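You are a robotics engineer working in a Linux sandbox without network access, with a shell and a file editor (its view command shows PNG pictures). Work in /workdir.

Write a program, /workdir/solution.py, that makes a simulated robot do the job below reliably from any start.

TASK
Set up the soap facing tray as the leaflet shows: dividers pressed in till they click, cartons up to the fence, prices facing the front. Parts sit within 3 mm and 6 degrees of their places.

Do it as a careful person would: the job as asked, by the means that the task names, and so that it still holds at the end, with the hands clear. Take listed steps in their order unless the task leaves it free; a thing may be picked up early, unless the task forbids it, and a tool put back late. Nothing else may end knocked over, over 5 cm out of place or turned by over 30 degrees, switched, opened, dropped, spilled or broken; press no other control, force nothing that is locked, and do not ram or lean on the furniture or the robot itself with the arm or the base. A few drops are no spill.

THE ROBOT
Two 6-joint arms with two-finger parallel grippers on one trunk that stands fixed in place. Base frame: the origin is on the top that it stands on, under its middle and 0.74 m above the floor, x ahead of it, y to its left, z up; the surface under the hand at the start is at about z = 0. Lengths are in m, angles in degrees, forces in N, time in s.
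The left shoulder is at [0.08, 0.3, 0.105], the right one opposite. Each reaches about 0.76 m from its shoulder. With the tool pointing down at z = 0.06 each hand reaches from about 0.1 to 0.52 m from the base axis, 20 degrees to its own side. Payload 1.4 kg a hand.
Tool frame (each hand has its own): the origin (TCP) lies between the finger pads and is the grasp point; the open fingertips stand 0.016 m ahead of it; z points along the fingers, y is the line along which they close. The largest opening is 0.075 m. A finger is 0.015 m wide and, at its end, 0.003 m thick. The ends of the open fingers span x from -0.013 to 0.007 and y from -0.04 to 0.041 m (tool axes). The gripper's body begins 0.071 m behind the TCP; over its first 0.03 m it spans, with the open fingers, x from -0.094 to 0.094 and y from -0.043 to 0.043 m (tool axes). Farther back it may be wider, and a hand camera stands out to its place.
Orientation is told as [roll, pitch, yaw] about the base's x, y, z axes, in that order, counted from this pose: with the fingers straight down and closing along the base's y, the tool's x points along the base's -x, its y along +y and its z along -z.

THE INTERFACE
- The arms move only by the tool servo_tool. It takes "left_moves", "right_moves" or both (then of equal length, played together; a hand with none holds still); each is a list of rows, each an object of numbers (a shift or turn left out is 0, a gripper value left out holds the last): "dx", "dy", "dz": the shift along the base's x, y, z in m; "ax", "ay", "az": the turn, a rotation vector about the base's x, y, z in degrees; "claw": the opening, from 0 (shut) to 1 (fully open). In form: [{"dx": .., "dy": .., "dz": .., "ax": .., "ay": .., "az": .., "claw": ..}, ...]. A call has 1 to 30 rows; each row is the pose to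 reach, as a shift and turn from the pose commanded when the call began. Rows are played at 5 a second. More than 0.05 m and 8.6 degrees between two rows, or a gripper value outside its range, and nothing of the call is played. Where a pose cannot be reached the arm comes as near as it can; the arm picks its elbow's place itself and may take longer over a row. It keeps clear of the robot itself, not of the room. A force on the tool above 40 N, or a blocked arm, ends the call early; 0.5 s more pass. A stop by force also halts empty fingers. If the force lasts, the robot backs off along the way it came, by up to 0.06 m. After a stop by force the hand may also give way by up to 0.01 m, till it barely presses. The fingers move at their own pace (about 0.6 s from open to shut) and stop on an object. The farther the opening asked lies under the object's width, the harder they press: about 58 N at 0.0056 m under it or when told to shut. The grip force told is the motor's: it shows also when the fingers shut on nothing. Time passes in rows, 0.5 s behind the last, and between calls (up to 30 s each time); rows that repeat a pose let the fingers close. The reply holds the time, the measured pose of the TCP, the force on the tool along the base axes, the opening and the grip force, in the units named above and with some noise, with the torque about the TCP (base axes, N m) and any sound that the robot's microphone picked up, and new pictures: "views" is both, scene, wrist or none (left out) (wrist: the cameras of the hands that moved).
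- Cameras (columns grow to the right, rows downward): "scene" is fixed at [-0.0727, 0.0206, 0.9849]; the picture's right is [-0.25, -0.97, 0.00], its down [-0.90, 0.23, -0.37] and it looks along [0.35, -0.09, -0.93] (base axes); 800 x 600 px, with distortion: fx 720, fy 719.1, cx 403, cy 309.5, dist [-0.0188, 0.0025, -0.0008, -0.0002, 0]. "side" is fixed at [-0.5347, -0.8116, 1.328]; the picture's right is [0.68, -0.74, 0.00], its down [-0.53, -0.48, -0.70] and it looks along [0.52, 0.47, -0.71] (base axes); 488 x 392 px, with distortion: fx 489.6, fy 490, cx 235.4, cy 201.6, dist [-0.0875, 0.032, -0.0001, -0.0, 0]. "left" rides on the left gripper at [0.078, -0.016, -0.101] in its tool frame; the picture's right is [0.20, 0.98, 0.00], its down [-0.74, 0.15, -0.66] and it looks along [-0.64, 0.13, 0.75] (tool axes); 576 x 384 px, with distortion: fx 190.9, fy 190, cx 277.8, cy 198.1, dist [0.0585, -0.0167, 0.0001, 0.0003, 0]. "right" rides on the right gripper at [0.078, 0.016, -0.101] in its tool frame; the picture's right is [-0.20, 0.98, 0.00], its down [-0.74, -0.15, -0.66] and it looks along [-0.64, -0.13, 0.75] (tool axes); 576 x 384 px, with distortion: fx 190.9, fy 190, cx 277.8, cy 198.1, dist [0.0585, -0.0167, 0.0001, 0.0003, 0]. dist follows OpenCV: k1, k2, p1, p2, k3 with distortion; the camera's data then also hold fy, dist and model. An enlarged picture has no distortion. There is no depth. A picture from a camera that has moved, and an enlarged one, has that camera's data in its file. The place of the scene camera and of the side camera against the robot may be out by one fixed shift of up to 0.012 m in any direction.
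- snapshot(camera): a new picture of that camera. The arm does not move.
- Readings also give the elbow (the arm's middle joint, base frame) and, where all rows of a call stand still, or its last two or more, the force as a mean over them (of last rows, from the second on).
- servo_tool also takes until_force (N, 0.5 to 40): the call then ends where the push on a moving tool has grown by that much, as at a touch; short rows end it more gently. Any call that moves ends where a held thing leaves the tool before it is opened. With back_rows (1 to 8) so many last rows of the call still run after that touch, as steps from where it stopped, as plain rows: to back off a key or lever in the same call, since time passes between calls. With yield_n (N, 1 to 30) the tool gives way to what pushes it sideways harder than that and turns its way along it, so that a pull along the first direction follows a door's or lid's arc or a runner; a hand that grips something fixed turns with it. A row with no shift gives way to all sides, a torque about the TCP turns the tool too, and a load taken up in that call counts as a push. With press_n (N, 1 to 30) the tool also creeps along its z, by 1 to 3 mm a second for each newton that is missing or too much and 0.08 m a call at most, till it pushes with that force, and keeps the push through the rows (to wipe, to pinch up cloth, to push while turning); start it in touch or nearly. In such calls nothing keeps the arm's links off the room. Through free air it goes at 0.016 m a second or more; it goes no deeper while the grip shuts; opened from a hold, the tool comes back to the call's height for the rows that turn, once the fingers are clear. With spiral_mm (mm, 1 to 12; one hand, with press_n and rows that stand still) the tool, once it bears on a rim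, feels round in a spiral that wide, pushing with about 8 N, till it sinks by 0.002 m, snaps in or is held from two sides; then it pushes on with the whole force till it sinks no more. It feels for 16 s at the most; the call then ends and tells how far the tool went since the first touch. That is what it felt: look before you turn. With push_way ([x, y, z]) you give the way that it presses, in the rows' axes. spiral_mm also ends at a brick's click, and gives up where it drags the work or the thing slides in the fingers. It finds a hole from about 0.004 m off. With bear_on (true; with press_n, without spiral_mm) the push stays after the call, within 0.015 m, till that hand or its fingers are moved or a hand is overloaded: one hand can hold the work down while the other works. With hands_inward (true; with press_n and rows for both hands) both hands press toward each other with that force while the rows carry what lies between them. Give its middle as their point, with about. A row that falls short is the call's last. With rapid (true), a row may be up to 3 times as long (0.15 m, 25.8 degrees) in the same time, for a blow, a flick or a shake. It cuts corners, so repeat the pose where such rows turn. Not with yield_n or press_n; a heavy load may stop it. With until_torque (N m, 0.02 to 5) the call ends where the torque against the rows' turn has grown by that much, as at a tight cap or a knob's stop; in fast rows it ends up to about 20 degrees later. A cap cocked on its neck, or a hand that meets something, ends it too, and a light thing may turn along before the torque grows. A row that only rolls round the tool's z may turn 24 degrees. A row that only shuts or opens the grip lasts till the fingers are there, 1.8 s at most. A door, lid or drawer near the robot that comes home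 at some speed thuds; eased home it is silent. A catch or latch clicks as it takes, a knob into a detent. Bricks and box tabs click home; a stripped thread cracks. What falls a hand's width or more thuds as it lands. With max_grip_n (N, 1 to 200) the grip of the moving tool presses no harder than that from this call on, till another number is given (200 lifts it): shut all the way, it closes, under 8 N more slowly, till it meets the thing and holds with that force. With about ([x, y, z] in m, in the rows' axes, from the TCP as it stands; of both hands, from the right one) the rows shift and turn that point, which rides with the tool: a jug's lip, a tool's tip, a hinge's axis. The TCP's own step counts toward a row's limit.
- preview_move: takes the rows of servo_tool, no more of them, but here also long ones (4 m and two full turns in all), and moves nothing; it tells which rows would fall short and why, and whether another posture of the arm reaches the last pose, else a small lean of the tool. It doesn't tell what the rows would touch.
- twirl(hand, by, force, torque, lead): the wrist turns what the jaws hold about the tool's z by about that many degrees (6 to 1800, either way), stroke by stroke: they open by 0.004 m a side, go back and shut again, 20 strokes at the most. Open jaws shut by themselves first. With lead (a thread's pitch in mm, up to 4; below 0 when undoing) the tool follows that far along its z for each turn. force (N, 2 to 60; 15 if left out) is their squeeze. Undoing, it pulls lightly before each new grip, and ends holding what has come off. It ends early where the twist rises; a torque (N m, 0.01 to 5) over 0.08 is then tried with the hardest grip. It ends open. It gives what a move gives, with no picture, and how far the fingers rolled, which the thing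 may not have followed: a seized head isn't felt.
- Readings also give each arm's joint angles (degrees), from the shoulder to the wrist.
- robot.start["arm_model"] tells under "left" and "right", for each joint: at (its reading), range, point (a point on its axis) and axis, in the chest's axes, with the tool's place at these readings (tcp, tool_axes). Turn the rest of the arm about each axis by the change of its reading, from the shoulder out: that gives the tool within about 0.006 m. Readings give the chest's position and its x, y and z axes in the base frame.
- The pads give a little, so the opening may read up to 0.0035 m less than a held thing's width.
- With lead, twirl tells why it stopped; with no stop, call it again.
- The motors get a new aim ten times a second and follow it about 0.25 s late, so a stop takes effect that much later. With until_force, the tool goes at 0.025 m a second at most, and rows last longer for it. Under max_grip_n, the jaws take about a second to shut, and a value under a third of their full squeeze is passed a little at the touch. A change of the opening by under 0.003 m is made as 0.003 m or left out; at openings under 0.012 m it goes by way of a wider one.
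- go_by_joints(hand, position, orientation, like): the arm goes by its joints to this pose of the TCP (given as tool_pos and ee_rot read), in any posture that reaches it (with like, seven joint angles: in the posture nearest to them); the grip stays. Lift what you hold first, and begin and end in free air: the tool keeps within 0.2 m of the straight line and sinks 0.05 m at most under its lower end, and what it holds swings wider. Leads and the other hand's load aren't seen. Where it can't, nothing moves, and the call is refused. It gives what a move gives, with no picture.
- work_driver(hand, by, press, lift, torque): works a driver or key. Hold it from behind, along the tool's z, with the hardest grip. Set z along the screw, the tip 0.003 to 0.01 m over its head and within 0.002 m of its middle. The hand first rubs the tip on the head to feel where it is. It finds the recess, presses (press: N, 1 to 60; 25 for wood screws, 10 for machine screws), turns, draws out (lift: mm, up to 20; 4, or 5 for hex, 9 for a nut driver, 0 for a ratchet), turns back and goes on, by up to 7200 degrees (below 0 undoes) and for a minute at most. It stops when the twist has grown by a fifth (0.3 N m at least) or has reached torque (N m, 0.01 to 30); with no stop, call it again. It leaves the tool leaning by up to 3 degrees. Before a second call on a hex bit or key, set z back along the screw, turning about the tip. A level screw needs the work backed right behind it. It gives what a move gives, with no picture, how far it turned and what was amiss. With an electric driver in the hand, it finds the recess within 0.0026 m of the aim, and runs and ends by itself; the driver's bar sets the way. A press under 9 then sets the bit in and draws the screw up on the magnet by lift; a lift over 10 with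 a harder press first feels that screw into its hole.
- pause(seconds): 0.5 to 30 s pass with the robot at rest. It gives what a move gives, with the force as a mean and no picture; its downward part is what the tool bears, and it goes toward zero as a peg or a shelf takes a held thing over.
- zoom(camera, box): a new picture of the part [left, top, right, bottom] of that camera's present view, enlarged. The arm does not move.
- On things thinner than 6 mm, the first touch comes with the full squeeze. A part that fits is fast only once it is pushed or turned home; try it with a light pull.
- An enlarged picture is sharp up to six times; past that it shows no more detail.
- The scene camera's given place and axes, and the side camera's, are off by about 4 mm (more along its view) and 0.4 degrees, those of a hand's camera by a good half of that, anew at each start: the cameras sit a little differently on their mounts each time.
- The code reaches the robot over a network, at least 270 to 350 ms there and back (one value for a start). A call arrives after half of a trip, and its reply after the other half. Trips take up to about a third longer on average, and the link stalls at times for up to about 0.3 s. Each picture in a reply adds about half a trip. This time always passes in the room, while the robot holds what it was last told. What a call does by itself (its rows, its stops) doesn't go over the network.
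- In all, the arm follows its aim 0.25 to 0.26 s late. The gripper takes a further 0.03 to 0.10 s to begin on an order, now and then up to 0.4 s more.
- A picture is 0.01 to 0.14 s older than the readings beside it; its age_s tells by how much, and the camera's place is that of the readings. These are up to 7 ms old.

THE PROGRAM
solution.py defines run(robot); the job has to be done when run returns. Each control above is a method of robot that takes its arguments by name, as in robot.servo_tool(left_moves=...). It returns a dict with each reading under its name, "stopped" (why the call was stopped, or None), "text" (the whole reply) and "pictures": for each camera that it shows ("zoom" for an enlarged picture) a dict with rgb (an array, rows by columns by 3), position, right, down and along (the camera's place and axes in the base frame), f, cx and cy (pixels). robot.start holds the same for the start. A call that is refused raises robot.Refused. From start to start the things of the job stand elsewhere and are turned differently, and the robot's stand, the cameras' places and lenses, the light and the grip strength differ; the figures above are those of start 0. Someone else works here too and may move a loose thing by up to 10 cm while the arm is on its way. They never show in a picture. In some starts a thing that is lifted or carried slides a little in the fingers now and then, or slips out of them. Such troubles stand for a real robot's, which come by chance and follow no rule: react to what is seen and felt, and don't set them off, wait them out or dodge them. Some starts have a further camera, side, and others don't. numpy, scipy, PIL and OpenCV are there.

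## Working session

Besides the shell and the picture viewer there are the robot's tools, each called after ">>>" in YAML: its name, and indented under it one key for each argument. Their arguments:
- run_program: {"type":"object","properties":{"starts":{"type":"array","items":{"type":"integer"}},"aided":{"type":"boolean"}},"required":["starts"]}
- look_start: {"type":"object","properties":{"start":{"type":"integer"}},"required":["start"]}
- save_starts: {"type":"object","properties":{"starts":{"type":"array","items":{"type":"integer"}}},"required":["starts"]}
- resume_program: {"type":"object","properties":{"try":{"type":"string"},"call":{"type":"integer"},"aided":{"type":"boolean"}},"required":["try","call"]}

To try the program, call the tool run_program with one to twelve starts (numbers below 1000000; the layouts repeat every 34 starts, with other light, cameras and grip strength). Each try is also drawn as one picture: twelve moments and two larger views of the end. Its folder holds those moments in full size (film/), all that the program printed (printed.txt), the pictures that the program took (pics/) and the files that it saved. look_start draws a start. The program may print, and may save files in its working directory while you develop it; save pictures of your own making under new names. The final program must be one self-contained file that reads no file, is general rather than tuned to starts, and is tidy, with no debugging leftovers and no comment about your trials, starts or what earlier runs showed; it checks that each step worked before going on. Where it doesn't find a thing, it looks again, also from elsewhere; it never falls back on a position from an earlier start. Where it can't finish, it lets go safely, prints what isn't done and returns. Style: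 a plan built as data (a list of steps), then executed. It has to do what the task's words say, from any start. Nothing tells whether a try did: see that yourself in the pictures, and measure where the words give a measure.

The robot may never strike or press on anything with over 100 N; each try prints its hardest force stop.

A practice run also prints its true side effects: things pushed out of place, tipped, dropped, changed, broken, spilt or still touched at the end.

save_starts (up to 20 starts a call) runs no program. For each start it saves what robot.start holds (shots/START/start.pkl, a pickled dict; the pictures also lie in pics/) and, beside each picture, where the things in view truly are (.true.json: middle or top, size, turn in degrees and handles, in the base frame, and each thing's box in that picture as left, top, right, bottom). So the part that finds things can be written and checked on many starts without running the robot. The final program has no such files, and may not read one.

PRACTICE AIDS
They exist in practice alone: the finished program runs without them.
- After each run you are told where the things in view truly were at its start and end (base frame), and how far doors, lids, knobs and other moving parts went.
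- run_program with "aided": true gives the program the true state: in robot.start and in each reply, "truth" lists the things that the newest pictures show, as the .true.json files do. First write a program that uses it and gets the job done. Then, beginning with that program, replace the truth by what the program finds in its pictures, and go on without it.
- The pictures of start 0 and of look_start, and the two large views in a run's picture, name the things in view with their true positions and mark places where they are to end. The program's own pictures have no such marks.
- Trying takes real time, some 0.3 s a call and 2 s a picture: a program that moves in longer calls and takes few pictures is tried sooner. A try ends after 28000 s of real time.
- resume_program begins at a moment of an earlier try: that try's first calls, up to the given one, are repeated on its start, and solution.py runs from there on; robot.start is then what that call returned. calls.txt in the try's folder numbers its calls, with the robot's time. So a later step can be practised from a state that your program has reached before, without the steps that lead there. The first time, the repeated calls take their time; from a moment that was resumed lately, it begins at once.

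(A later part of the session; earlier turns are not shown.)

```bash
cd /workdir && ls src && wc -l src/*.py && cat src/l_skill.py
```

```text
a_geom.py
b_models.py
c_fit.py
d_kin.py
e_find.py
f_world.py
g_arm.py
h_room.py
i_plan.py
j_job0.py
k_rig.py
l_skill.py
m_job.py
   163 src/a_geom.py
   113 src/b_models.py
   368 src/c_fit.py
    94 src/d_kin.py
   263 src/e_find.py
   357 src/f_world.py
   254 src/g_arm.py
   147 src/h_room.py
   349 src/i_plan.py
    11 src/j_job0.py
   294 src/k_rig.py
   328 src/l_skill.py
   145 src/m_job.py
  2886 total

# ---------------------------------------------------------------- handling parts

# For each kind: the grip (N); the heights over its seat (m) at which it meets its guides and at which it is surely
# between them; how closely it is aimed (m); and along which of its own axes its seat does not hold it.
Handling = namedtuple("Handling", "grip entry inside aim loose")
HANDLING = {"divider": Handling(200, 0.0141, 0.0092, 0.0005, (0, 0, 0)), "fence": Handling(200, 0.017, 0.0125, 0.0006, (0, 0, 0)),
            "ticket": Handling(40, 0.0153, 0.0108, 0.0005, (1, 0, 0)), "sled": Handling(200, 0.004, 0.0025, 0.0003, (0, 1, 0)),
            "carton": Handling(22, 0.0, 0.003, 0.0007, (1, 1, 0))}
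# Where to aim on one try after another, in steps of twice the aim's tolerance.
SEARCH = [(0, 0), (0, 0), (1, 1), (-1, -1), (1, -1), (-1, 1), (2, 0), (-2, 0), (0, 2), (0, -2)]
# A carton comes down in the middle of the room that its lane has: how far behind its place, and how high over it (m).
LANE_DESCENT = [(0.01, 0.062), (0.007, 0.034), (0.006, 0.008)]
PINCH = np.array([[x, y, z] for x, z in ((0, 14), (-12, -10), (12, -10)) for y in (-15, 15)]) * MM


def box_corners(shape):
    return np.array([[x, y, z] for x in (shape.lo[0], shape.hi[0]) for y in (shape.lo[1], shape.hi[1]) for z in (shape.lo[2], shape.hi[2])])


def resting_doubt(part, by):
    """The covariance of a part's shifts and turns where it rests. A plate in a slot can also lean."""
    if part.astray:
        return np.diag(np.square(ASTRAY_DOUBT * by / (4 * MM)))
    cover = np.diag(np.square([by, by, 0.3 * MM, 0.2 * DEG, 0.2 * DEG, by / 0.045]))
    if part.kind in ("divider", "fence"):
        length = part.pose[:3, np.argmax(part.shape.hi)]
        cover[3:, 3:] += np.outer(length, length) * (1.5 * DEG) ** 2
    return cover


def levelled(pose, seat, loose=(1, 1, 0)):
    """The pose as level as a seat, and off it only along the seat's loose axes."""
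    d = gap(UPRIGHT, inv(seat) @ pose)
    return seat @ moved(UPRIGHT, np.r_[d[:3] * loose, 0, 0, d[5] * loose[0] * loose[1]])


def strays(part, seat):
    """How far a part is off its seat in the ways that the seat leaves to it. A degree counts as half a millimetre."""
    d = gap(UPRIGHT, inv(seat) @ levelled(part.pose, seat, HANDLING[part.kind].loose))
    return max(norm(d[:3]), abs(d[5]) / DEG * 0.5 * MM)


def off_guides(kind, pose, seat):
    """How far a part seems to be off its seat, on the level, in the ways that the seat holds it."""
    return norm((inv(seat) @ pose)[:2, 3] * np.subtract(1, HANDLING[kind].loose[:2]))


class Hands(Rig):
    """Takes parts, hands them over and puts them in. Grasps stay in `tried` unless they have worked."""

    def __init__(self, robot):
        super().__init__(robot)
        self.tried = []

    def close_on(self, leg):
        arm, part = leg.arm, leg.part
        arm.leg, arm.failures = leg, 0
        arm.set_fingers(0.0, max_grip_n=HANDLING[part.kind].grip)
        trace('closed', arm.opening, leg.width)  #DBG
        if not leg.width - 0.0035 < arm.opening < leg.width + 0.003:
            self.world.suspects.add(part)
            raise Trouble(f"the {arm.side} fingers did not close on the {part.name}")
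        off = gap(np.eye(4), inv(part.pose @ leg.tool) @ arm.pose)
        arm.load, arm.unsure, part.astray = part, part.astray or self.other(arm).unsure and self.other(arm).load is part, False
        arm.grip = arm.first_grip = inv(leg.tool @ moved(np.eye(4), off * (1, 0, 1, 0, 1, 0)))

    def let_go(self, arm, pose):
        """Opens the fingers and draws them off the part, which comes to rest at this pose."""
        arm.load.pose, arm.load = pose, None
        arm.set_fingers(opened(arm.leg.width, Planner.RELEASE), max_grip_n=200)
        arm.line(moved(arm.pose, Z * (arm.leg.depth + 0.014)), free=False)

    def leave(self, arm, pose):
        """Lets go of a part that is to be taken again, and looks where it has come to rest."""
        part = arm.load
        arm.relax()
        self.let_go(arm, moved(pose, gap(pose, arm.pose @ arm.grip) * (1, 1, 0, 0, 0, 1)))
        self.must_see(arm, part, resting_doubt(part, 1.2 * MM))

    def make_out(self, arm, part):
        """Looks at a part from high above. One that has gone astray is first made out anew."""
        thought = part.pose
        if part.astray and not self.look(arm, part, resting_doubt(part, 1.3 * part.doubt), zoom=3):
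            self.world.forget(part)
            self.search_below(arm)
            raise Trouble(f"the {part.name} does not lie as it seemed to")
        if part.astray:
            lies_flat = Relief([t for t in self.world.things if t is not part]).settle(part, arm.pose[:3, 3])
            part.astray, part.doubt = not lies_flat or part.lead < 0.15, 2 * MM
        self.confirm(arm, part, thought)

    def confirm(self, arm, part, thought):
        """Looks at a part that is to be taken. One that lies otherwise than was thought needs a new plan."""
        self.must_see(arm, part, resting_doubt(part, 1.25 * part.doubt))
        trace('made out', part.astray, round(part.lead, 2), np.round(gap(thought, part.pose) * 1000, 1)) if part.lead > 0.02 else 0  #DBG
        if norm(gap(thought, part.pose)[3:]) > 12 * DEG:
            raise Trouble(f"the {part.name} lies another way than it seemed to")

    def take(self, leg):
        """Grasps a part where it rests, and lifts it unless it is only to be shifted."""
        arm, part = leg.arm, leg.part
        hover = max(leg.rise_in, leg.depth + 0.01)
        self.tried.append((arm, part.kind, part.pose @ leg.tool))
        self.park(self.other(arm))
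        self.come_over(arm, moved(part.pose @ leg.tool, Z * hover), opened(leg.width, leg.gap))
        self.make_out(arm, part)
        self.come_down(arm, moved(part.pose @ leg.tool, Z * hover))
        self.confirm(arm, part, part.pose)
        tool = part.pose @ leg.tool
        arm.line(moved(tool, Z * (leg.depth + 0.004)))
        arm.trim(moved(tool, Z * (leg.depth + 0.004)), PINCH, np.tile((1, 1, 0.3), (len(PINCH), 1)), 0.0012)
        arm.line(tool, free=False)
        arm.trim(tool, PINCH, np.ones_like(PINCH), 0.0015, most=3, free=False)
        trace('at grasp', np.round(gap(arm.pose, tool) * 1000, 1))  #DBG
        if norm(gap(arm.pose, tool)[:3]) > 0.0045:
            raise Trouble(f"something keeps the {arm.side} fingers from the {part.name}")
        if leg.depth < 0.005:
            arm.drop(0.003)
        self.close_on(leg)
        if not leg.in_place:
            arm.line(moved(arm.pose, Z * leg.rise_in), free=False)
        self.tried.pop()

    def hand_over(self, giving, taking):
        """Passes the part from one hand to the other in the air."""
        giver, taker, part = giving.arm, taking.arm, giving.part
        self.travel(giver, giver.joints(giving.to @ inv(giver.grip))[0])
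        self.must_see(giver)
        self.tried.append((taker, part.kind, taking.to @ taking.tool))
        self.travel(taker, taker.joints(part.pose @ taking.tool @ shift(0, 0, -0.05))[0], opened(taking.width, 0.007))
        for back in (taking.depth + 0.008, 0):
            self.look_across(taker, giver)
            taker.line(part.pose @ taking.tool @ shift(0, 0, -back))
            taker.trim(part.pose @ taking.tool @ shift(0, 0, -back), PINCH, np.ones_like(PINCH), 0.001)
        self.close_on(taking)
        giver.load = None
        giver.set_fingers(opened(giving.width, 0.006), max_grip_n=200)
        giver.line(giver.pose @ shift(0, 0, -0.05))
        self.must_see(taker)
        self.tried.pop()

    def look_across(self, taker, giver):
        """Lets one hand's camera find the part that the other holds."""
        self.bodies()
        part, cover = giver.load, giver.offset.expect(giver.q)
        giver.load = None
        try:
            self.must_see(taker, part, cover + np.diag(self.GRIP_DOUBT ** 2))
            giver.offset.learn(part.pose @ inv(giver.grip), cover / 2)
            giver.grip = inv(giver.pose) @ part.pose
        finally:
            giver.load = part

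    def square(self, arm, tool, enough):
        """Trims the hand towards a pose, with most care for the tilt of its load. Tells whether that took much of a move."""
        middle, began = apply(tool, arm.grip[:3, 3]), arm.q
        keys = apply(inv(tool), middle + 0.06 * np.array([X, -X, Y, -Y]))
        arm.trim(tool, keys, np.tile((0.6, 0.6, 1), (4, 1)), enough, 4)
        return norm(arm.q - began) > 0.6 * DEG

    def aim(self, arm, pose, enough):
        """Trims the hand until a drop will bring the lower corners of its load to their places at this pose."""
        corners = box_corners(arm.load.shape)
        corners = corners[corners @ pose[2, :3] < 0]
        keys = np.vstack([corners, corners.mean(0), corners.mean(0) + 0.04 * pose[2, :3]])
        weights = np.array([(1, 1, 0)] * 4 + [(0, 0, 3), (0.25, 0.25, 0)])
        return arm.trim(pose @ inv(arm.grip), apply(arm.grip, keys), weights, enough, 8, drop=True)

    def height(self, arm, seat):
        """How high the load is over a seat."""
        return (arm.pose @ arm.grip)[2, 3] - seat[2, 3]

    def enter(self, arm, seat, holder):
        """Gets the load between its guides. Where it lands on their rim, it is lifted and aimed anew."""
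        rule = HANDLING[arm.load.kind]
        for _ in SEARCH:
            aside = np.multiply(SEARCH[arm.failures % len(SEARCH)], 2 * rule.aim)
            mark = moved(seat @ shift(*aside, 0), Z * max(rule.entry - 0.001, 0))
            for enough in (0.0012, 0.002):
                self.must_see(arm, holder)
                if arm.load.kind == "fence" and holder is self.tray:
                    self.sight_along(arm)
                if not self.square(arm, arm.over(mark @ inv(arm.grip), 0.007), enough):
                    break
            left = self.aim(arm, mark, rule.aim)
            arm.drop(self.height(arm, seat) - min(rule.inside, rule.entry) + 0.0035)
            trace('dropped', arm.failures, round(left * 1000, 2), np.round(gap(seat, arm.pose @ arm.grip) * 1000, 1), arm.force)  #DBG
            if self.height(arm, seat) > rule.entry + 0.007:
                break
            if self.height(arm, seat) > rule.inside:
                arm.push(7 if rule.entry > 0.01 else 3)
                if rule.entry > 0.01 and self.height(arm, seat) < rule.inside - 0.002:
                    return
                arm.relax()
                trace('pushed', np.round(gap(seat, arm.pose @ arm.grip) * 1000, 1), arm.force)  #DBG
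            if self.height(arm, seat) < rule.inside:
                return
            arm.failures += 1
            arm.drop(self.height(arm, mark) - 0.007)
        raise Trouble(f"the {arm.load.name} does not go between its guides")

    def stand_in_lane(self, arm, seat):
        """Sets a carton on its place. It would tip rather than slide, so one that is off is lifted and set down anew."""
        for _ in range(2):
            if self.height(arm, seat) < 0.004:
                arm.drop(self.height(arm, seat) - 0.007)
            self.enter(arm, seat, self.tray)
            if strays(Thing(arm.load.name, arm.pose @ arm.grip), seat) < 1.4 * MM:
                return

    def lower(self, arm, seat):
        """Takes the load down between deep guides until it rests."""
        if self.height(arm, seat) > 0.005:
            arm.line(arm.over(seat @ inv(arm.grip), 0.003), free=False)
        if any(HANDLING[arm.load.kind].loose):
            self.aim(arm, seat, 0.0008)
        arm.drop(self.height(arm, seat) + 0.0035)
        trace('down', np.round(gap(seat, arm.pose @ arm.grip) * 1000, 1), arm.force)  #DBG
        if self.height(arm, seat) > 0.006 or off_guides(arm.load.kind, arm.pose @ arm.grip, seat) > 0.004:
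            arm.failures, arm.unsure = arm.failures + 1, True
            raise Trouble(f"the {arm.load.name} sticks in its guides")

    def slide(self, arm, seat):
        """Shifts the load to its place, in the ways that its seat leaves to it."""
        part, pose = arm.load, arm.pose @ arm.grip
        goal = moved(pose, np.r_[gap(levelled(pose, seat, HANDLING[part.kind].loose), seat)[:3], gap(pose, seat)[3:] * (part.kind == "carton")])
        corners = box_corners(part.shape)
        corners = corners[corners @ seat[2, :3] < 0]
        if strays(Thing(part.name, pose), seat) > 0.9 * MM:
            arm.trim(goal @ inv(arm.grip), apply(arm.grip, corners), np.tile((1, 1, 0.45), (4, 1)), 0.0008, 5, free=False)
        trace('slid', np.round(gap(UPRIGHT, inv(seat) @ pose) * 1000, 1), np.round(gap(UPRIGHT, inv(seat) @ arm.pose @ arm.grip) * 1000, 1))  #DBG

    def press(self, arm):
        """Pushes the load down harder and harder until it clicks, each time with less of the torque that was felt."""
        rest, lever, torque = arm.aim, arm.pose[:3, :3] @ arm.grip[:3, 3], np.zeros(3)
        for force in (16, 19, 21, 23, 25, 27):
            if not self.clicked:
                arm.push(force, torque - cross(lever, Z * force), rest)
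                felt = (arm.torque - cross(lever, arm.force)) * (1, 1, 0)
                trace('press', force, np.round(torque, 2), arm.force, np.round(felt, 2), np.round(arm.pose[:3, 3] * 1000, 1))  #DBG
                torque = np.clip(torque + 0.7 * felt, -0.8, 0.8)

    def bring_over(self, leg):
        """Carries the load to just above its guides; gives its seat."""
        arm, holder, local = leg.arm, leg.holder, inv(leg.holder.pose) @ leg.to
        way = LANE_DESCENT if leg.part.kind == "carton" else [(0, HANDLING[leg.part.kind].entry + 0.007)]

        def tool(behind, height):
            return holder.pose @ shift(0, behind, height) @ local @ inv(arm.grip)

        high = way[0][0], leg.rise_out + 0.004
        self.park(self.other(arm))
        self.come_over(arm, tool(*high))
        self.must_see(arm, holder, None if holder is self.tray else resting_doubt(holder, 1.5 * MM))
        self.come_down(arm, tool(*high))
        if len(way) > 1:
            self.square(arm, tool(*high), 0.0015)
        for spot in [spot for spot in way[:-1] if spot[1] < high[1]] + way[-1:]:
            arm.line(tool(*spot), 0.006)
            miss = gap(tool(*spot) @ arm.grip, arm.pose @ arm.grip)
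            trace('descent', spot, np.round(miss * 1000, 1), arm.force)  #DBG
            if miss[2] > 0.006 or norm(miss[:2]) > 0.008:
                raise Trouble(f"something is in the way of the {leg.part.name}")
        return holder.pose @ local

    def put_in(self, leg):
        """Brings the load down into its seat and lets go. A divider is pressed in if that is its last place."""
        arm, part, rule = leg.arm, leg.part, HANDLING[leg.part.kind]
        self.tried.append((arm, part.kind, leg.to @ leg.tool))
        seat = leg.to if leg.in_place else self.bring_over(leg)
        self.clicked = False
        if part.kind == "carton":
            self.stand_in_lane(arm, seat)
        elif not leg.in_place:
            self.enter(arm, seat, leg.holder)
            if rule.entry > 0.01:
                self.lower(arm, seat)
        if not leg.is_last:
            self.leave(arm, seat)
        else:
            if part.kind == "divider":
                self.press(arm)
                self.world.fast += [inv(self.tray.pose) @ seat] * self.clicked
            arm.relax()
            if any(rule.loose):
                self.slide(arm, seat)
            self.let_go(arm, levelled(arm.pose @ arm.grip, seat, rule.loose))
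            trace('RESULT', part.name, self.clicked, np.round(gap(UPRIGHT, inv(seat) @ part.pose) * 1000, 1))  #DBG
            if part.kind == "divider" and not self.clicked:
                raise Trouble("the divider has not clicked")
        self.tried.pop()

    def put_down(self, leg):
        """Sets the load down on a free spot of the table."""
        arm, hover = leg.arm, moved(leg.to, Z * leg.rise_out)
        self.tried.append((arm, leg.part.kind, leg.to @ leg.tool))
        self.come_over(arm, hover @ inv(arm.grip))
        self.look(arm)
        self.come_down(arm, hover @ inv(arm.grip))
        self.look(arm)
        arm.line(arm.over(leg.to @ inv(arm.grip), 0.005))
        arm.drop(self.height(arm, leg.to) + 0.004)
        self.leave(arm, leg.to)
        self.tried.pop()

    def go(self, legs):
        """Moves a part along a route."""
        if not legs[0].arm.load:
            self.take(legs[0])
        if len(legs) > 1:
            self.hand_over(*legs)
        (self.put_in if legs[-1].holder else self.put_down)(legs[-1])

    def withdraw(self):
        """From wherever they are, and with what they still hold, takes both hands out of the way."""
        for arm in sorted(self.arms, key=lambda arm: arm.load is not None):
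            if not arm.in_step:
                arm.relax()
            if arm.has_lost:
                print(f"The {arm.load.name} has slipped out of the {arm.side} hand.")
                self.world.forget(arm.load)
                arm.load = None
            if arm.shut and not arm.load:
                arm.set_fingers(opened(max(arm.opening, arm.leg.width), 0.005), max_grip_n=200)
            if not arm.parked:
                self.back_off(arm)
                self.park(arm)
```

```bash
cd /workdir && cat src/g_arm.py src/j_job0.py src/m_job.py
```

```text
# ---------------------------------------------------------------- the arms

class Trouble(Exception):
    """A step did not go as planned; the things have to be looked at again."""


class Offset:
    """A Kalman filter for how the tool truly lies against its reading.

    Its states: the joints' offsets, their sag, a shift and turn of the foot, a shift in the tool,
    and a further offset of each joint that holds only near the last posture."""

    SPREAD = np.r_[[1.3 * DEG] * 6, [0.6 * DEG] * 4, [6 * MM] * 3, [0.3 * DEG] * 3, [1.2 * MM] * 3, [0.22 * DEG] * 6]

    def __init__(self, chain, q):
        self.chain, self.last = chain, q
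        self.state, self.cover = np.zeros(len(self.SPREAD)), np.diag(self.SPREAD ** 2)

    def weight(self, q):
        """How much of its greatest load each of the four middle joints bears."""
        T, points, axes = self.chain.forward(q)
        lever = cross(T[..., None, :3, 3] - 0.1 * T[..., None, :3, 2] - points[..., 1:5, :], -Z)
        return (lever * axes[..., 1:5, :]).sum(-1) / (0.4, 0.3, 0.1, 0.1)

    def nearness(self, q):
        return np.exp(-((q - self.last) ** 2).sum(-1, keepdims=True))

    def bend(self, q):
        bend = self.state[:6] + self.nearness(q) * self.state[-6:]
        bend[..., 1:5] += self.weight(q) * self.state[6:10]
        return bend

    def ends(self):
        foot = shift(*self.chain.points[0])
        return moved(foot, self.state[10:16]) @ inv(foot), shift(*self.state[16:19])

    def pose(self, q):
        """The true poses of the tool at these readings."""
        foot, tip = self.ends()
        return foot @ self.chain.pose(q + self.bend(q)) @ tip

    def joints(self, T):
        """The readings that put the tool at these true poses."""
        foot, tip = self.ends()
        q = self.chain.solve(inv(foot) @ T @ inv(tip))
        return q - self.bend(q - self.bend(q))

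    def basis(self, q):
        T, J = self.pose(q), self.chain.jacobian(q + self.bend(q))
        foot = np.r_[cross(np.eye(3), T[:3, 3] - self.chain.points[0]).T, np.eye(3)]
        return np.c_[J, J[:, 1:5] * self.weight(q), np.eye(6, 3), foot, np.r_[T[:3, :3], np.zeros((3, 3))], J]

    def expect(self, q):
        """Moves the filter to this posture; gives the covariance of the tool's pose there."""
        fade = np.r_[np.ones(len(self.SPREAD) - 6), np.repeat(self.nearness(q), 6)]
        fresh = (1 - fade ** 2) * self.SPREAD ** 2
        fresh[-6:] += (0.08 * DEG) ** 2
        self.state, self.cover, self.last = self.state * fade, self.cover * np.outer(fade, fade) + np.diag(fresh), q
        return self.basis(q) @ self.cover @ self.basis(q).T

    def learn(self, T, cover):
        """Takes in the tool's pose as a picture showed it, with the covariance that was left."""
        H = self.basis(self.last)
        before = H @ self.cover @ H.T
        gain = self.cover @ H.T @ np.linalg.inv(before)
        for _ in range(2):
            self.state = self.state + gain @ gap(self.pose(self.last), T)
        self.cover = self.cover - gain @ (before - cover) @ gain.T


class Arm:
    """Moves one arm. Its joints stick, so each is commanded ahead of its goal by a lead that is learnt on the way."""

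    STIFFNESS = np.array([80, 80, 80, 10, 10, 10.0])
    SCATTER = np.array([0.1, 0.15, 0.22, 0.12, 0.1, 0.1]) * DEG
    CHOICES = np.array([[k >> j & 1 for j in range(6)] for k in range(64)], bool)
    FULL = 0.075

    def __init__(self, call, start, side):
        self.call, self.side, self.sign = call, side, 1 if side == "left" else -1
        self.chain = Chain(start, side)
        self.read(start)
        self.camera = Camera(call, side, start["pictures"][side], self.locate)
        self.mount = self.given_mount = inv(self.chain.pose(self.q)) @ self.camera.whole.given
        self.offset = Offset(self.chain, self.q)
        self.aim, self.in_step, self.parked = self.q, False, False
        self.ahead = np.array([0.3, 0.65, 1.0, 0.35, 0.35, 0.45]) * DEG
        self.behind = np.array([-0.3, -1.3, -0.6, -0.75, -0.35, -0.45]) * DEG
        self.load, self.leg, self.shut, self.unsure, self.failures, self.blanks = None, None, False, False, 0, 0
        self.grip = self.first_grip = np.eye(4)

    def read(self, reply):
        if f"{self.side}_tool_pos" in reply:
            turned = Rotation.from_euler("xyz", reply[f"{self.side}_ee_rot"], degrees=True).as_matrix()
            self.q = self.chain.solve(frame(turned @ TOOL_DOWN, reply[f"{self.side}_tool_pos"]))
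            self.opening, self.squeeze = reply[f"{self.side}_gripper_width"], reply[f"{self.side}_grip_force"]
            self.force, self.torque = (np.array(reply[f"{self.side}_{name}"]) for name in ("contact_force", "torque"))

    def locate(self, view):
        """The hand camera's true pose. A picture brings a fresh reading of the arm with it."""
        if view:
            self.q = self.chain.solve(view.given @ inv(self.given_mount))
        return self.pose @ self.mount

    @property
    def pose(self):
        return self.offset.pose(self.q)

    @property
    def has_lost(self):
        """Whether the load has left the fingers: they are slack then, or shut on nothing."""
        return bool(self.load) and (self.squeeze < 4 or self.opening < 0.35 * self.leg.width)

    def joints(self, T):
        q = self.offset.joints(T)
        return q, self.chain.margin(q)

    def body(self, q=None, opening=None):
        """The hand and the arm's links as things."""
        q = self.q if q is None else q
        hand = hand_shape(self.sign, round((self.opening if opening is None else opening) / MM))
        return [Thing("hand", self.offset.pose(q), hand), Thing("arm", np.eye(4), arm_shape(self.chain, q))]

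    def jump(self, q):
        """Goes to a posture by the robot's own way, after which the commanded pose is known exactly."""
        T = self.chain.pose(q)
        angles = Rotation.from_matrix(T[:3, :3] @ TOOL_DOWN).as_euler("xyz", degrees=True)
        like = np.zeros(7)
        like[self.chain.used] = q / DEG
        self.call("go_by_joints", hand=self.side, position=T[:3, 3].tolist(), orientation=angles.tolist(), like=like.tolist())
        self.aim, self.in_step, self.parked = q, True, False

    def play(self, aims, opening=None, **options):
        """Commands these postures, with further rows wherever one would be too long."""
        path = [self.aim]
        for q in np.clip(aims, self.chain.lo + 0.003, self.chain.hi - 0.003):
            d = gap(self.chain.pose(path[-1]), self.chain.pose(q))
            path += list(np.linspace(path[-1], q, 2 + int(max(norm(d[:3]) / 0.045, norm(d[3:]) / (7.6 * DEG))))[1:])
        for first in range(1, len(path), 30):
            origin, rows = self.chain.pose(self.aim), []
            for T in self.chain.pose(np.array(path[first:first + 30])):
                d = gap(origin, T)
                rows.append(dict(zip(("dx", "dy", "dz", "ax", "ay", "az"), np.r_[d[:3], d[3:] / DEG].tolist())))
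                if opening is not None:
                    rows[-1]["claw"] = float(np.clip(opening / self.FULL, 0, 1))
            self.shut = self.shut if opening is None else opening == 0
            reply = self.call("servo_tool", **{f"{self.side}_moves": rows}, **options)
            self.aim, self.parked = path[first:first + 30][-1], False
            if reply["stopped"] or "out of reach" in reply["text"]:
                self.aim, self.in_step = self.q, False
                raise Trouble(f"the {self.side} arm was stopped: {reply['stopped'] or 'the pose is out of its reach'}")

    def spaced(self, path, step):
        """Postures along a path, at most `step` apart at the tool and closer at both ends."""
        path = np.vstack([self.q, path])
        poses = self.chain.pose(path)
        steps = [gap(a, b) for a, b in zip(poses, poses[1:])]
        along = np.r_[0, np.cumsum([max(norm(d[:3]), 0.25 * norm(d[3:]), 1e-7) for d in steps])]
        count = int(along[-1] / step) + 1
        pace = np.minimum(np.minimum(np.arange(count + 2) + 1, count + 2 - np.arange(count + 2)), 2) if count > 1 else np.ones(1)
        marks = along[-1] * np.cumsum(pace) / pace.sum()
        return np.array([np.interp(marks, along, joint) for joint in path.T]).T

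    def lead(self, way):
        """The lead of each joint for going up or down; one that is to stay is held in the middle of its play."""
        return np.where(way > 0, self.ahead, np.where(way < 0, self.behind, (self.ahead + self.behind) / 2))

    def follow(self, path, step=0.03, free=True, opening=None):
        """Runs along a path of postures. In free air it also learns the leads."""
        began, stands, way, aims = self.q, self.q, np.zeros(6), []
        for q in self.spaced(path, step):
            due = np.abs(q - stands) > 0.04 * DEG
            way, stands = np.where(due, np.sign(q - stands), way), np.where(due, q, stands)
            aims.append(stands + self.lead(way))
        self.play(aims + aims[-1:], opening)
        if free and np.abs(stands - self.q).max() > 2.5 * DEG:
            self.in_step = False
        elif free:
            self.learn_leads(way, stands - self.q, norm(self.q - began))

    def learn_leads(self, way, short, distance):
        """A joint that ended short of its goal needs more lead that way; after a long move, the other lead shifts too."""
        surprise, shared = 0.6 * np.clip(short, -DEG, DEG) * np.abs(way), 0.6 * min(1.0, distance / 0.3)
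        self.ahead = self.ahead + surprise * np.where(way > 0, 1, shared)
        self.behind = np.minimum(self.behind + surprise * np.where(way > 0, shared, 1), self.ahead - 0.1 * DEG)

    def line(self, T, step=0.008, free=True, opening=None):
        """Takes the tool straight to a true pose."""
        here = self.pose
        d = gap(here, T)
        count = int(max(norm(d[:3]) / 0.01, norm(d[3:]) / (3 * DEG))) + 1
        path, margin = self.joints(np.array([moved(here, d * (k + 1) / count) for k in range(count)]))
        if margin.min() < -1.5 * DEG:
            raise Trouble(f"the {self.side} arm cannot keep a straight line there")
        self.follow(path, step, free, opening)

    def misses(self, T, keys, weights, drop=False):
        """How far points on the tool are from their places at pose T, and how each joint moves them.

        With `drop`, it is what will be left of that once the shoulder alone has done its best."""
        here, J = self.pose, self.chain.jacobian(self.q)
        miss = ((apply(T, keys) - apply(here, keys)) * weights).ravel()
        A = ((J[:3].T + cross(J[3:].T, (keys @ here[:3, :3].T)[:, None])).swapaxes(1, 2) * weights[..., None]).reshape(-1, 6)
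        rest = np.eye(len(miss)) - drop * np.outer(unit(A[:, 1]), unit(A[:, 1]))
        return rest @ miss, rest @ A

    def trim(self, T, keys, weights, enough, most=6, drop=False, free=True):
        """Short steps, each by as few joints as will do, until the points are near enough. Gives the miss that is left.

        Before a drop, only the joints that move finely are used. In touch, a joint that stays behind is sent farther."""
        lag = np.zeros(6)
        for count in range(most + 1):
            miss, A = self.misses(T, keys, weights, drop)
            plans = []
            for used in self.CHOICES[~self.CHOICES[:, 1:3].any(1)] if drop else self.CHOICES:
                B = A * used
                step = np.linalg.solve(B.T @ B + 3e-5 * np.eye(6), B.T @ miss)
                plans.append((norm(miss - B @ step) ** 2 + norm(B * self.SCATTER * (0.5 if drop else 1)) ** 2, len(plans), step))
            _, choice, step = min(plans)
            trace('   trim', drop, round(np.abs(miss).max() * 1000, 2), np.round(step / DEG, 2), np.round(self.q / DEG, 2))  #DBG
            if not choice or np.abs(miss).max() < enough or count == most:
                return np.abs(miss).max()
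            goal, lag = self.q + step, lag * (lag * step > 0)
            self.follow([goal + lag], 0.004, free)
            lag = np.clip(lag + 0.6 * (goal - self.q), -DEG, DEG) * (step != 0) * (not free)

    def dropped(self, q, height):
        """The posture with the tool lower by the shoulder alone, which is the way that strays least from what is foreseen."""
        return q - np.eye(6)[1] * height / self.chain.jacobian(q)[2, 1]

    def drop(self, height):
        self.follow([self.dropped(self.q, height)], 0.003, free=height < 0)

    def over(self, T, height):
        """The pose from which a drop by that height ends at pose T."""
        return self.offset.pose(self.dropped(self.joints(T)[0], -height))

    def push(self, force, torque=(0, 0, 0), rest=None):
        """Pushes straight down, with a torque about the tool's point, by commanding the joints on from where they rest."""
        goal = (self.aim if rest is None else rest) + self.chain.jacobian(self.q).T @ np.r_[-Z * force, torque] / self.STIFFNESS
        self.play([*np.linspace(self.aim, goal, 4)[1:], goal])

    def relax(self):
        """Takes the push off every joint."""
        for _ in range(3):
            goal = self.q + self.lead(np.zeros(6))
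            far = np.abs(goal - self.aim).max() > 1.5 * DEG
            self.play(np.linspace(self.aim, goal, 2 + 2 * far)[1:])
            if not far:
                break

    def set_fingers(self, opening, **options):
        self.play([self.aim] * 2, opening, **options)

# ---------------------------------------------------------------- the plan

# The leaflet's steps in their order. Each lists its parts, with the place of each one's middle on the tray (mm).
PLAN = [
    [("divider", (x, 3.4, 33)) for x in SOCKETS],
    [("sled", (x, -21, 37)) for x in LANES.values()],
    [("fence", (0, FENCE_Y, 27.5))],
    [(f"{paint} ticket", (x, FENCE_Y, 40)) for paint, x in LANES.items()],
    [(f"{paint} carton", (x, -27.6, 50)) for paint, x in LANES.items()],
    [(f"{paint} carton", (x, 3.8, 50)) for paint, x in LANES.items()]]

# ---------------------------------------------------------------- the job

class Job(Hands):
    """Works through a plan. Whether a step is done is judged anew from what the cameras show after every move."""

    TRIES, REFITS, TOLERANCE = 16, 7, 3 * MM

    def __init__(self, robot):
        super().__init__(robot)
        self.steps, self.done, self.tries, self.refits = [], {}, Counter(), Counter()

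    def seat(self, step):
        return self.tray.pose @ shift(*np.array(step[1]) * MM)

    def occupant(self, step):
        """The part that stands at the step's place, well or badly."""
        near = [t for t in self.world.named(step[0]) if norm(t.place[:2] - self.seat(step)[:2, 3]) < 0.015]
        return near[0] if near else None

    def misfit(self, step):
        """How far the step's part is off its place; infinite if it is not in its seat."""
        part = self.occupant(step) if self.world.named("tray") else None
        if part is None or part.astray or any(arm.load is part for arm in self.arms):
            return np.inf
        if part.kind == "divider" and self.world.is_fast(part):
            return 0.0
        seats = [self.seat(step) @ T for T in [UPRIGHT] + ALIKE[part.kind]]
        off = min((strays(part, seat) for seat in seats if is_near(part.pose, seat)), default=np.inf)
        return max(off, 0.01) if part.kind == "divider" else off

    def is_done(self, step):
        """A part has to come well within its tolerance, less so with each refit. Once there, it may drift a little."""
        self.done[step] = self.misfit(step) < max(min(1.4 + 0.3 * self.refits[step], 2.5), 2.1 * self.done.get(step, False)) * MM
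        return self.done[step]

    def check_seating(self, step):
        """A part that has just been put in, but does not show where its guides would hold it, must be sitting on them.

        A sled that has one edge on a guide leans."""
        part = self.occupant(step) if self.misfit(step) < np.inf and not self.done.get(step) else None
        if part is None or self.world.is_fast(part):
            return
        level = part.pose
        if part.kind == "sled":
            lean = Freedom([part], level @ shift(0, 0, part.shape.lo[2]), (MM, MM, 0, 0, 6 * DEG, DEG))
            fit = Fit([self.scene.close_up(part.corners)], self.world.things + self.bodies(), [part], [lean], 8)
            trace('lean', round(fit.share(part), 2), np.round(lean.change * (1e3, 1e3, 1e3, 57, 57, 57), 1), round(off_guides(part.kind, part.pose, self.seat(step)) * 1000, 1))  #DBG
        if off_guides(part.kind, part.pose, self.seat(step)) > 2.6 * MM:
            trace('ON GUIDES', part.name, off_guides(part.kind, part.pose, self.seat(step)))  #DBG
            part.astray, part.doubt = True, 3 * MM
        else:
            part.pose = level

    def next_step(self):
        """The first step that is not done, leaving out those whose part is in its seat and cannot be bettered."""
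        return next((step for step in self.steps if not self.is_done(step)
                     and (self.misfit(step) == np.inf or self.refits[step] < self.REFITS)), None)

    def blockers(self, step):
        """The parts of later steps that stand in this step's lane, where its part has to come down."""
        later = [other for other in self.steps[self.steps.index(step) + 1:] if other[0] == step[0] and other[1][0] == step[1][0]]
        return [self.occupant(other) for other in later if self.misfit(other) < np.inf and self.misfit(step) == np.inf]

    def route(self, step):
        """The legs that bring the step nearer to being done. What has fallen on the tray goes first, then what blocks the lane."""
        self.look_for("tray")
        blockers = self.blockers(step)
        placed = [self.occupant(other) for other in self.steps if other != step and self.misfit(other) < 0.01 and self.occupant(other) not in blockers]
        self.look_for(step[0], 1 + sum(part.name == step[0] for part in placed))
        loose = [t for t in self.world.things if t.kind in HOLDS and t not in placed]
        wanted = blockers or [t for t in loose if t.name == step[0]]
        fallen = [t for t in self.world.seated() if t.astray and t in loose]
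        parts = [arm.load for arm in self.arms if arm.load] or fallen + [t for t in wanted if self.occupant(step) in (None, t) and t not in fallen]
        planners = [Planner(self.arms, self.world.things, self.clutter, self.tried, part, self.seat(step), eager) for part in parts for eager in (False, True)]
        for planner in sorted(planners, key=lambda p: (p.part not in fallen, p.eager, p.eager or p.direct[0], norm(p.part.place - self.seat(step)[:3, 3]))):
            price, legs = planner.route(loose) if planner.part in wanted else planner.put_away()
            if legs:
                trace('route', round(price, 1), legs[0].part.name, np.round(legs[0].part.place, 3), [(leg.arm.side, np.round(leg.tool[:3, 1:], 2).T.tolist()) for leg in legs], 'last' if legs[-1].is_last else np.round(legs[-1].to[:3, 3], 3), 'in place' * legs[0].in_place, 'EAGER' * planner.eager)  #DBG
                return legs
        self.world.suspects.update(parts)
        raise Trouble(f"no hand can bring the {step[0]} to its place")

    def regroup(self):
        """Clears the view and looks at the table."""
        for _ in range(3):
            try:
                self.withdraw()
                return self.survey()
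            except Trouble as trouble:
                trace('TROUBLE', trouble)  #DBG
                print(f"While drawing back: {trouble}.")
        raise Trouble("the hands cannot get clear")

    def farthest_first(self, stage):
        """Of parts that are alike, the one with the longest way goes first: it has the choice, and empty slots to rest in."""
        parts = self.world.named(stage[0][0])
        if not parts or any(step[0] != stage[0][0] for step in stage):
            return stage
        return sorted(stage, key=lambda step: -sum(norm(t.place - self.seat(step)[:3, 3]) for t in parts))

    def work_through(self, plan):
        self.regroup()
        for stage in plan:
            self.steps += self.farthest_first(stage)
            while step := self.next_step():
                self.tries[step] += 1
                self.refits[step] += self.misfit(step) < np.inf
                trace('=====', step, self.tries[step], round(_tm.time() - _T0))  #DBG
                save_state(self)  #DBG
                if self.tries[step] > self.TRIES:
                    raise Trouble(f"the {step[0]} cannot be brought to its place")
                try:
                    self.go(self.route(step))
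                except Trouble as trouble:
                    trace('TROUBLE', trouble)  #DBG
                    print(f"At the {step[0]}: {trouble}.")
                self.regroup()
                self.check_seating(step)

    def finish(self):
        """Sets down whatever is still held, and takes the hands clear."""
        for _ in range(3):
            try:
                self.withdraw()
                for part in [arm.load for arm in self.arms if arm.load]:
                    legs = Planner(self.arms, self.world.things, self.clutter, self.tried, part, part.pose).put_away()[1]
                    if legs:
                        self.go(legs)
                        self.withdraw()
                return
            except Trouble as trouble:
                print(f"While finishing: {trouble}.")


def run(robot):
    job = Job(robot)
    try:
        job.begin()
        job.work_through(PLAN)
    except Trouble as trouble:
        print(f"Giving up: {trouble}.")
    job.finish()
    for step in (step for stage in PLAN for step in stage if job.misfit(step) > Job.TOLERANCE):
        print(f"Not done: the {step[0]} at {step[1]} mm on the tray.")
```

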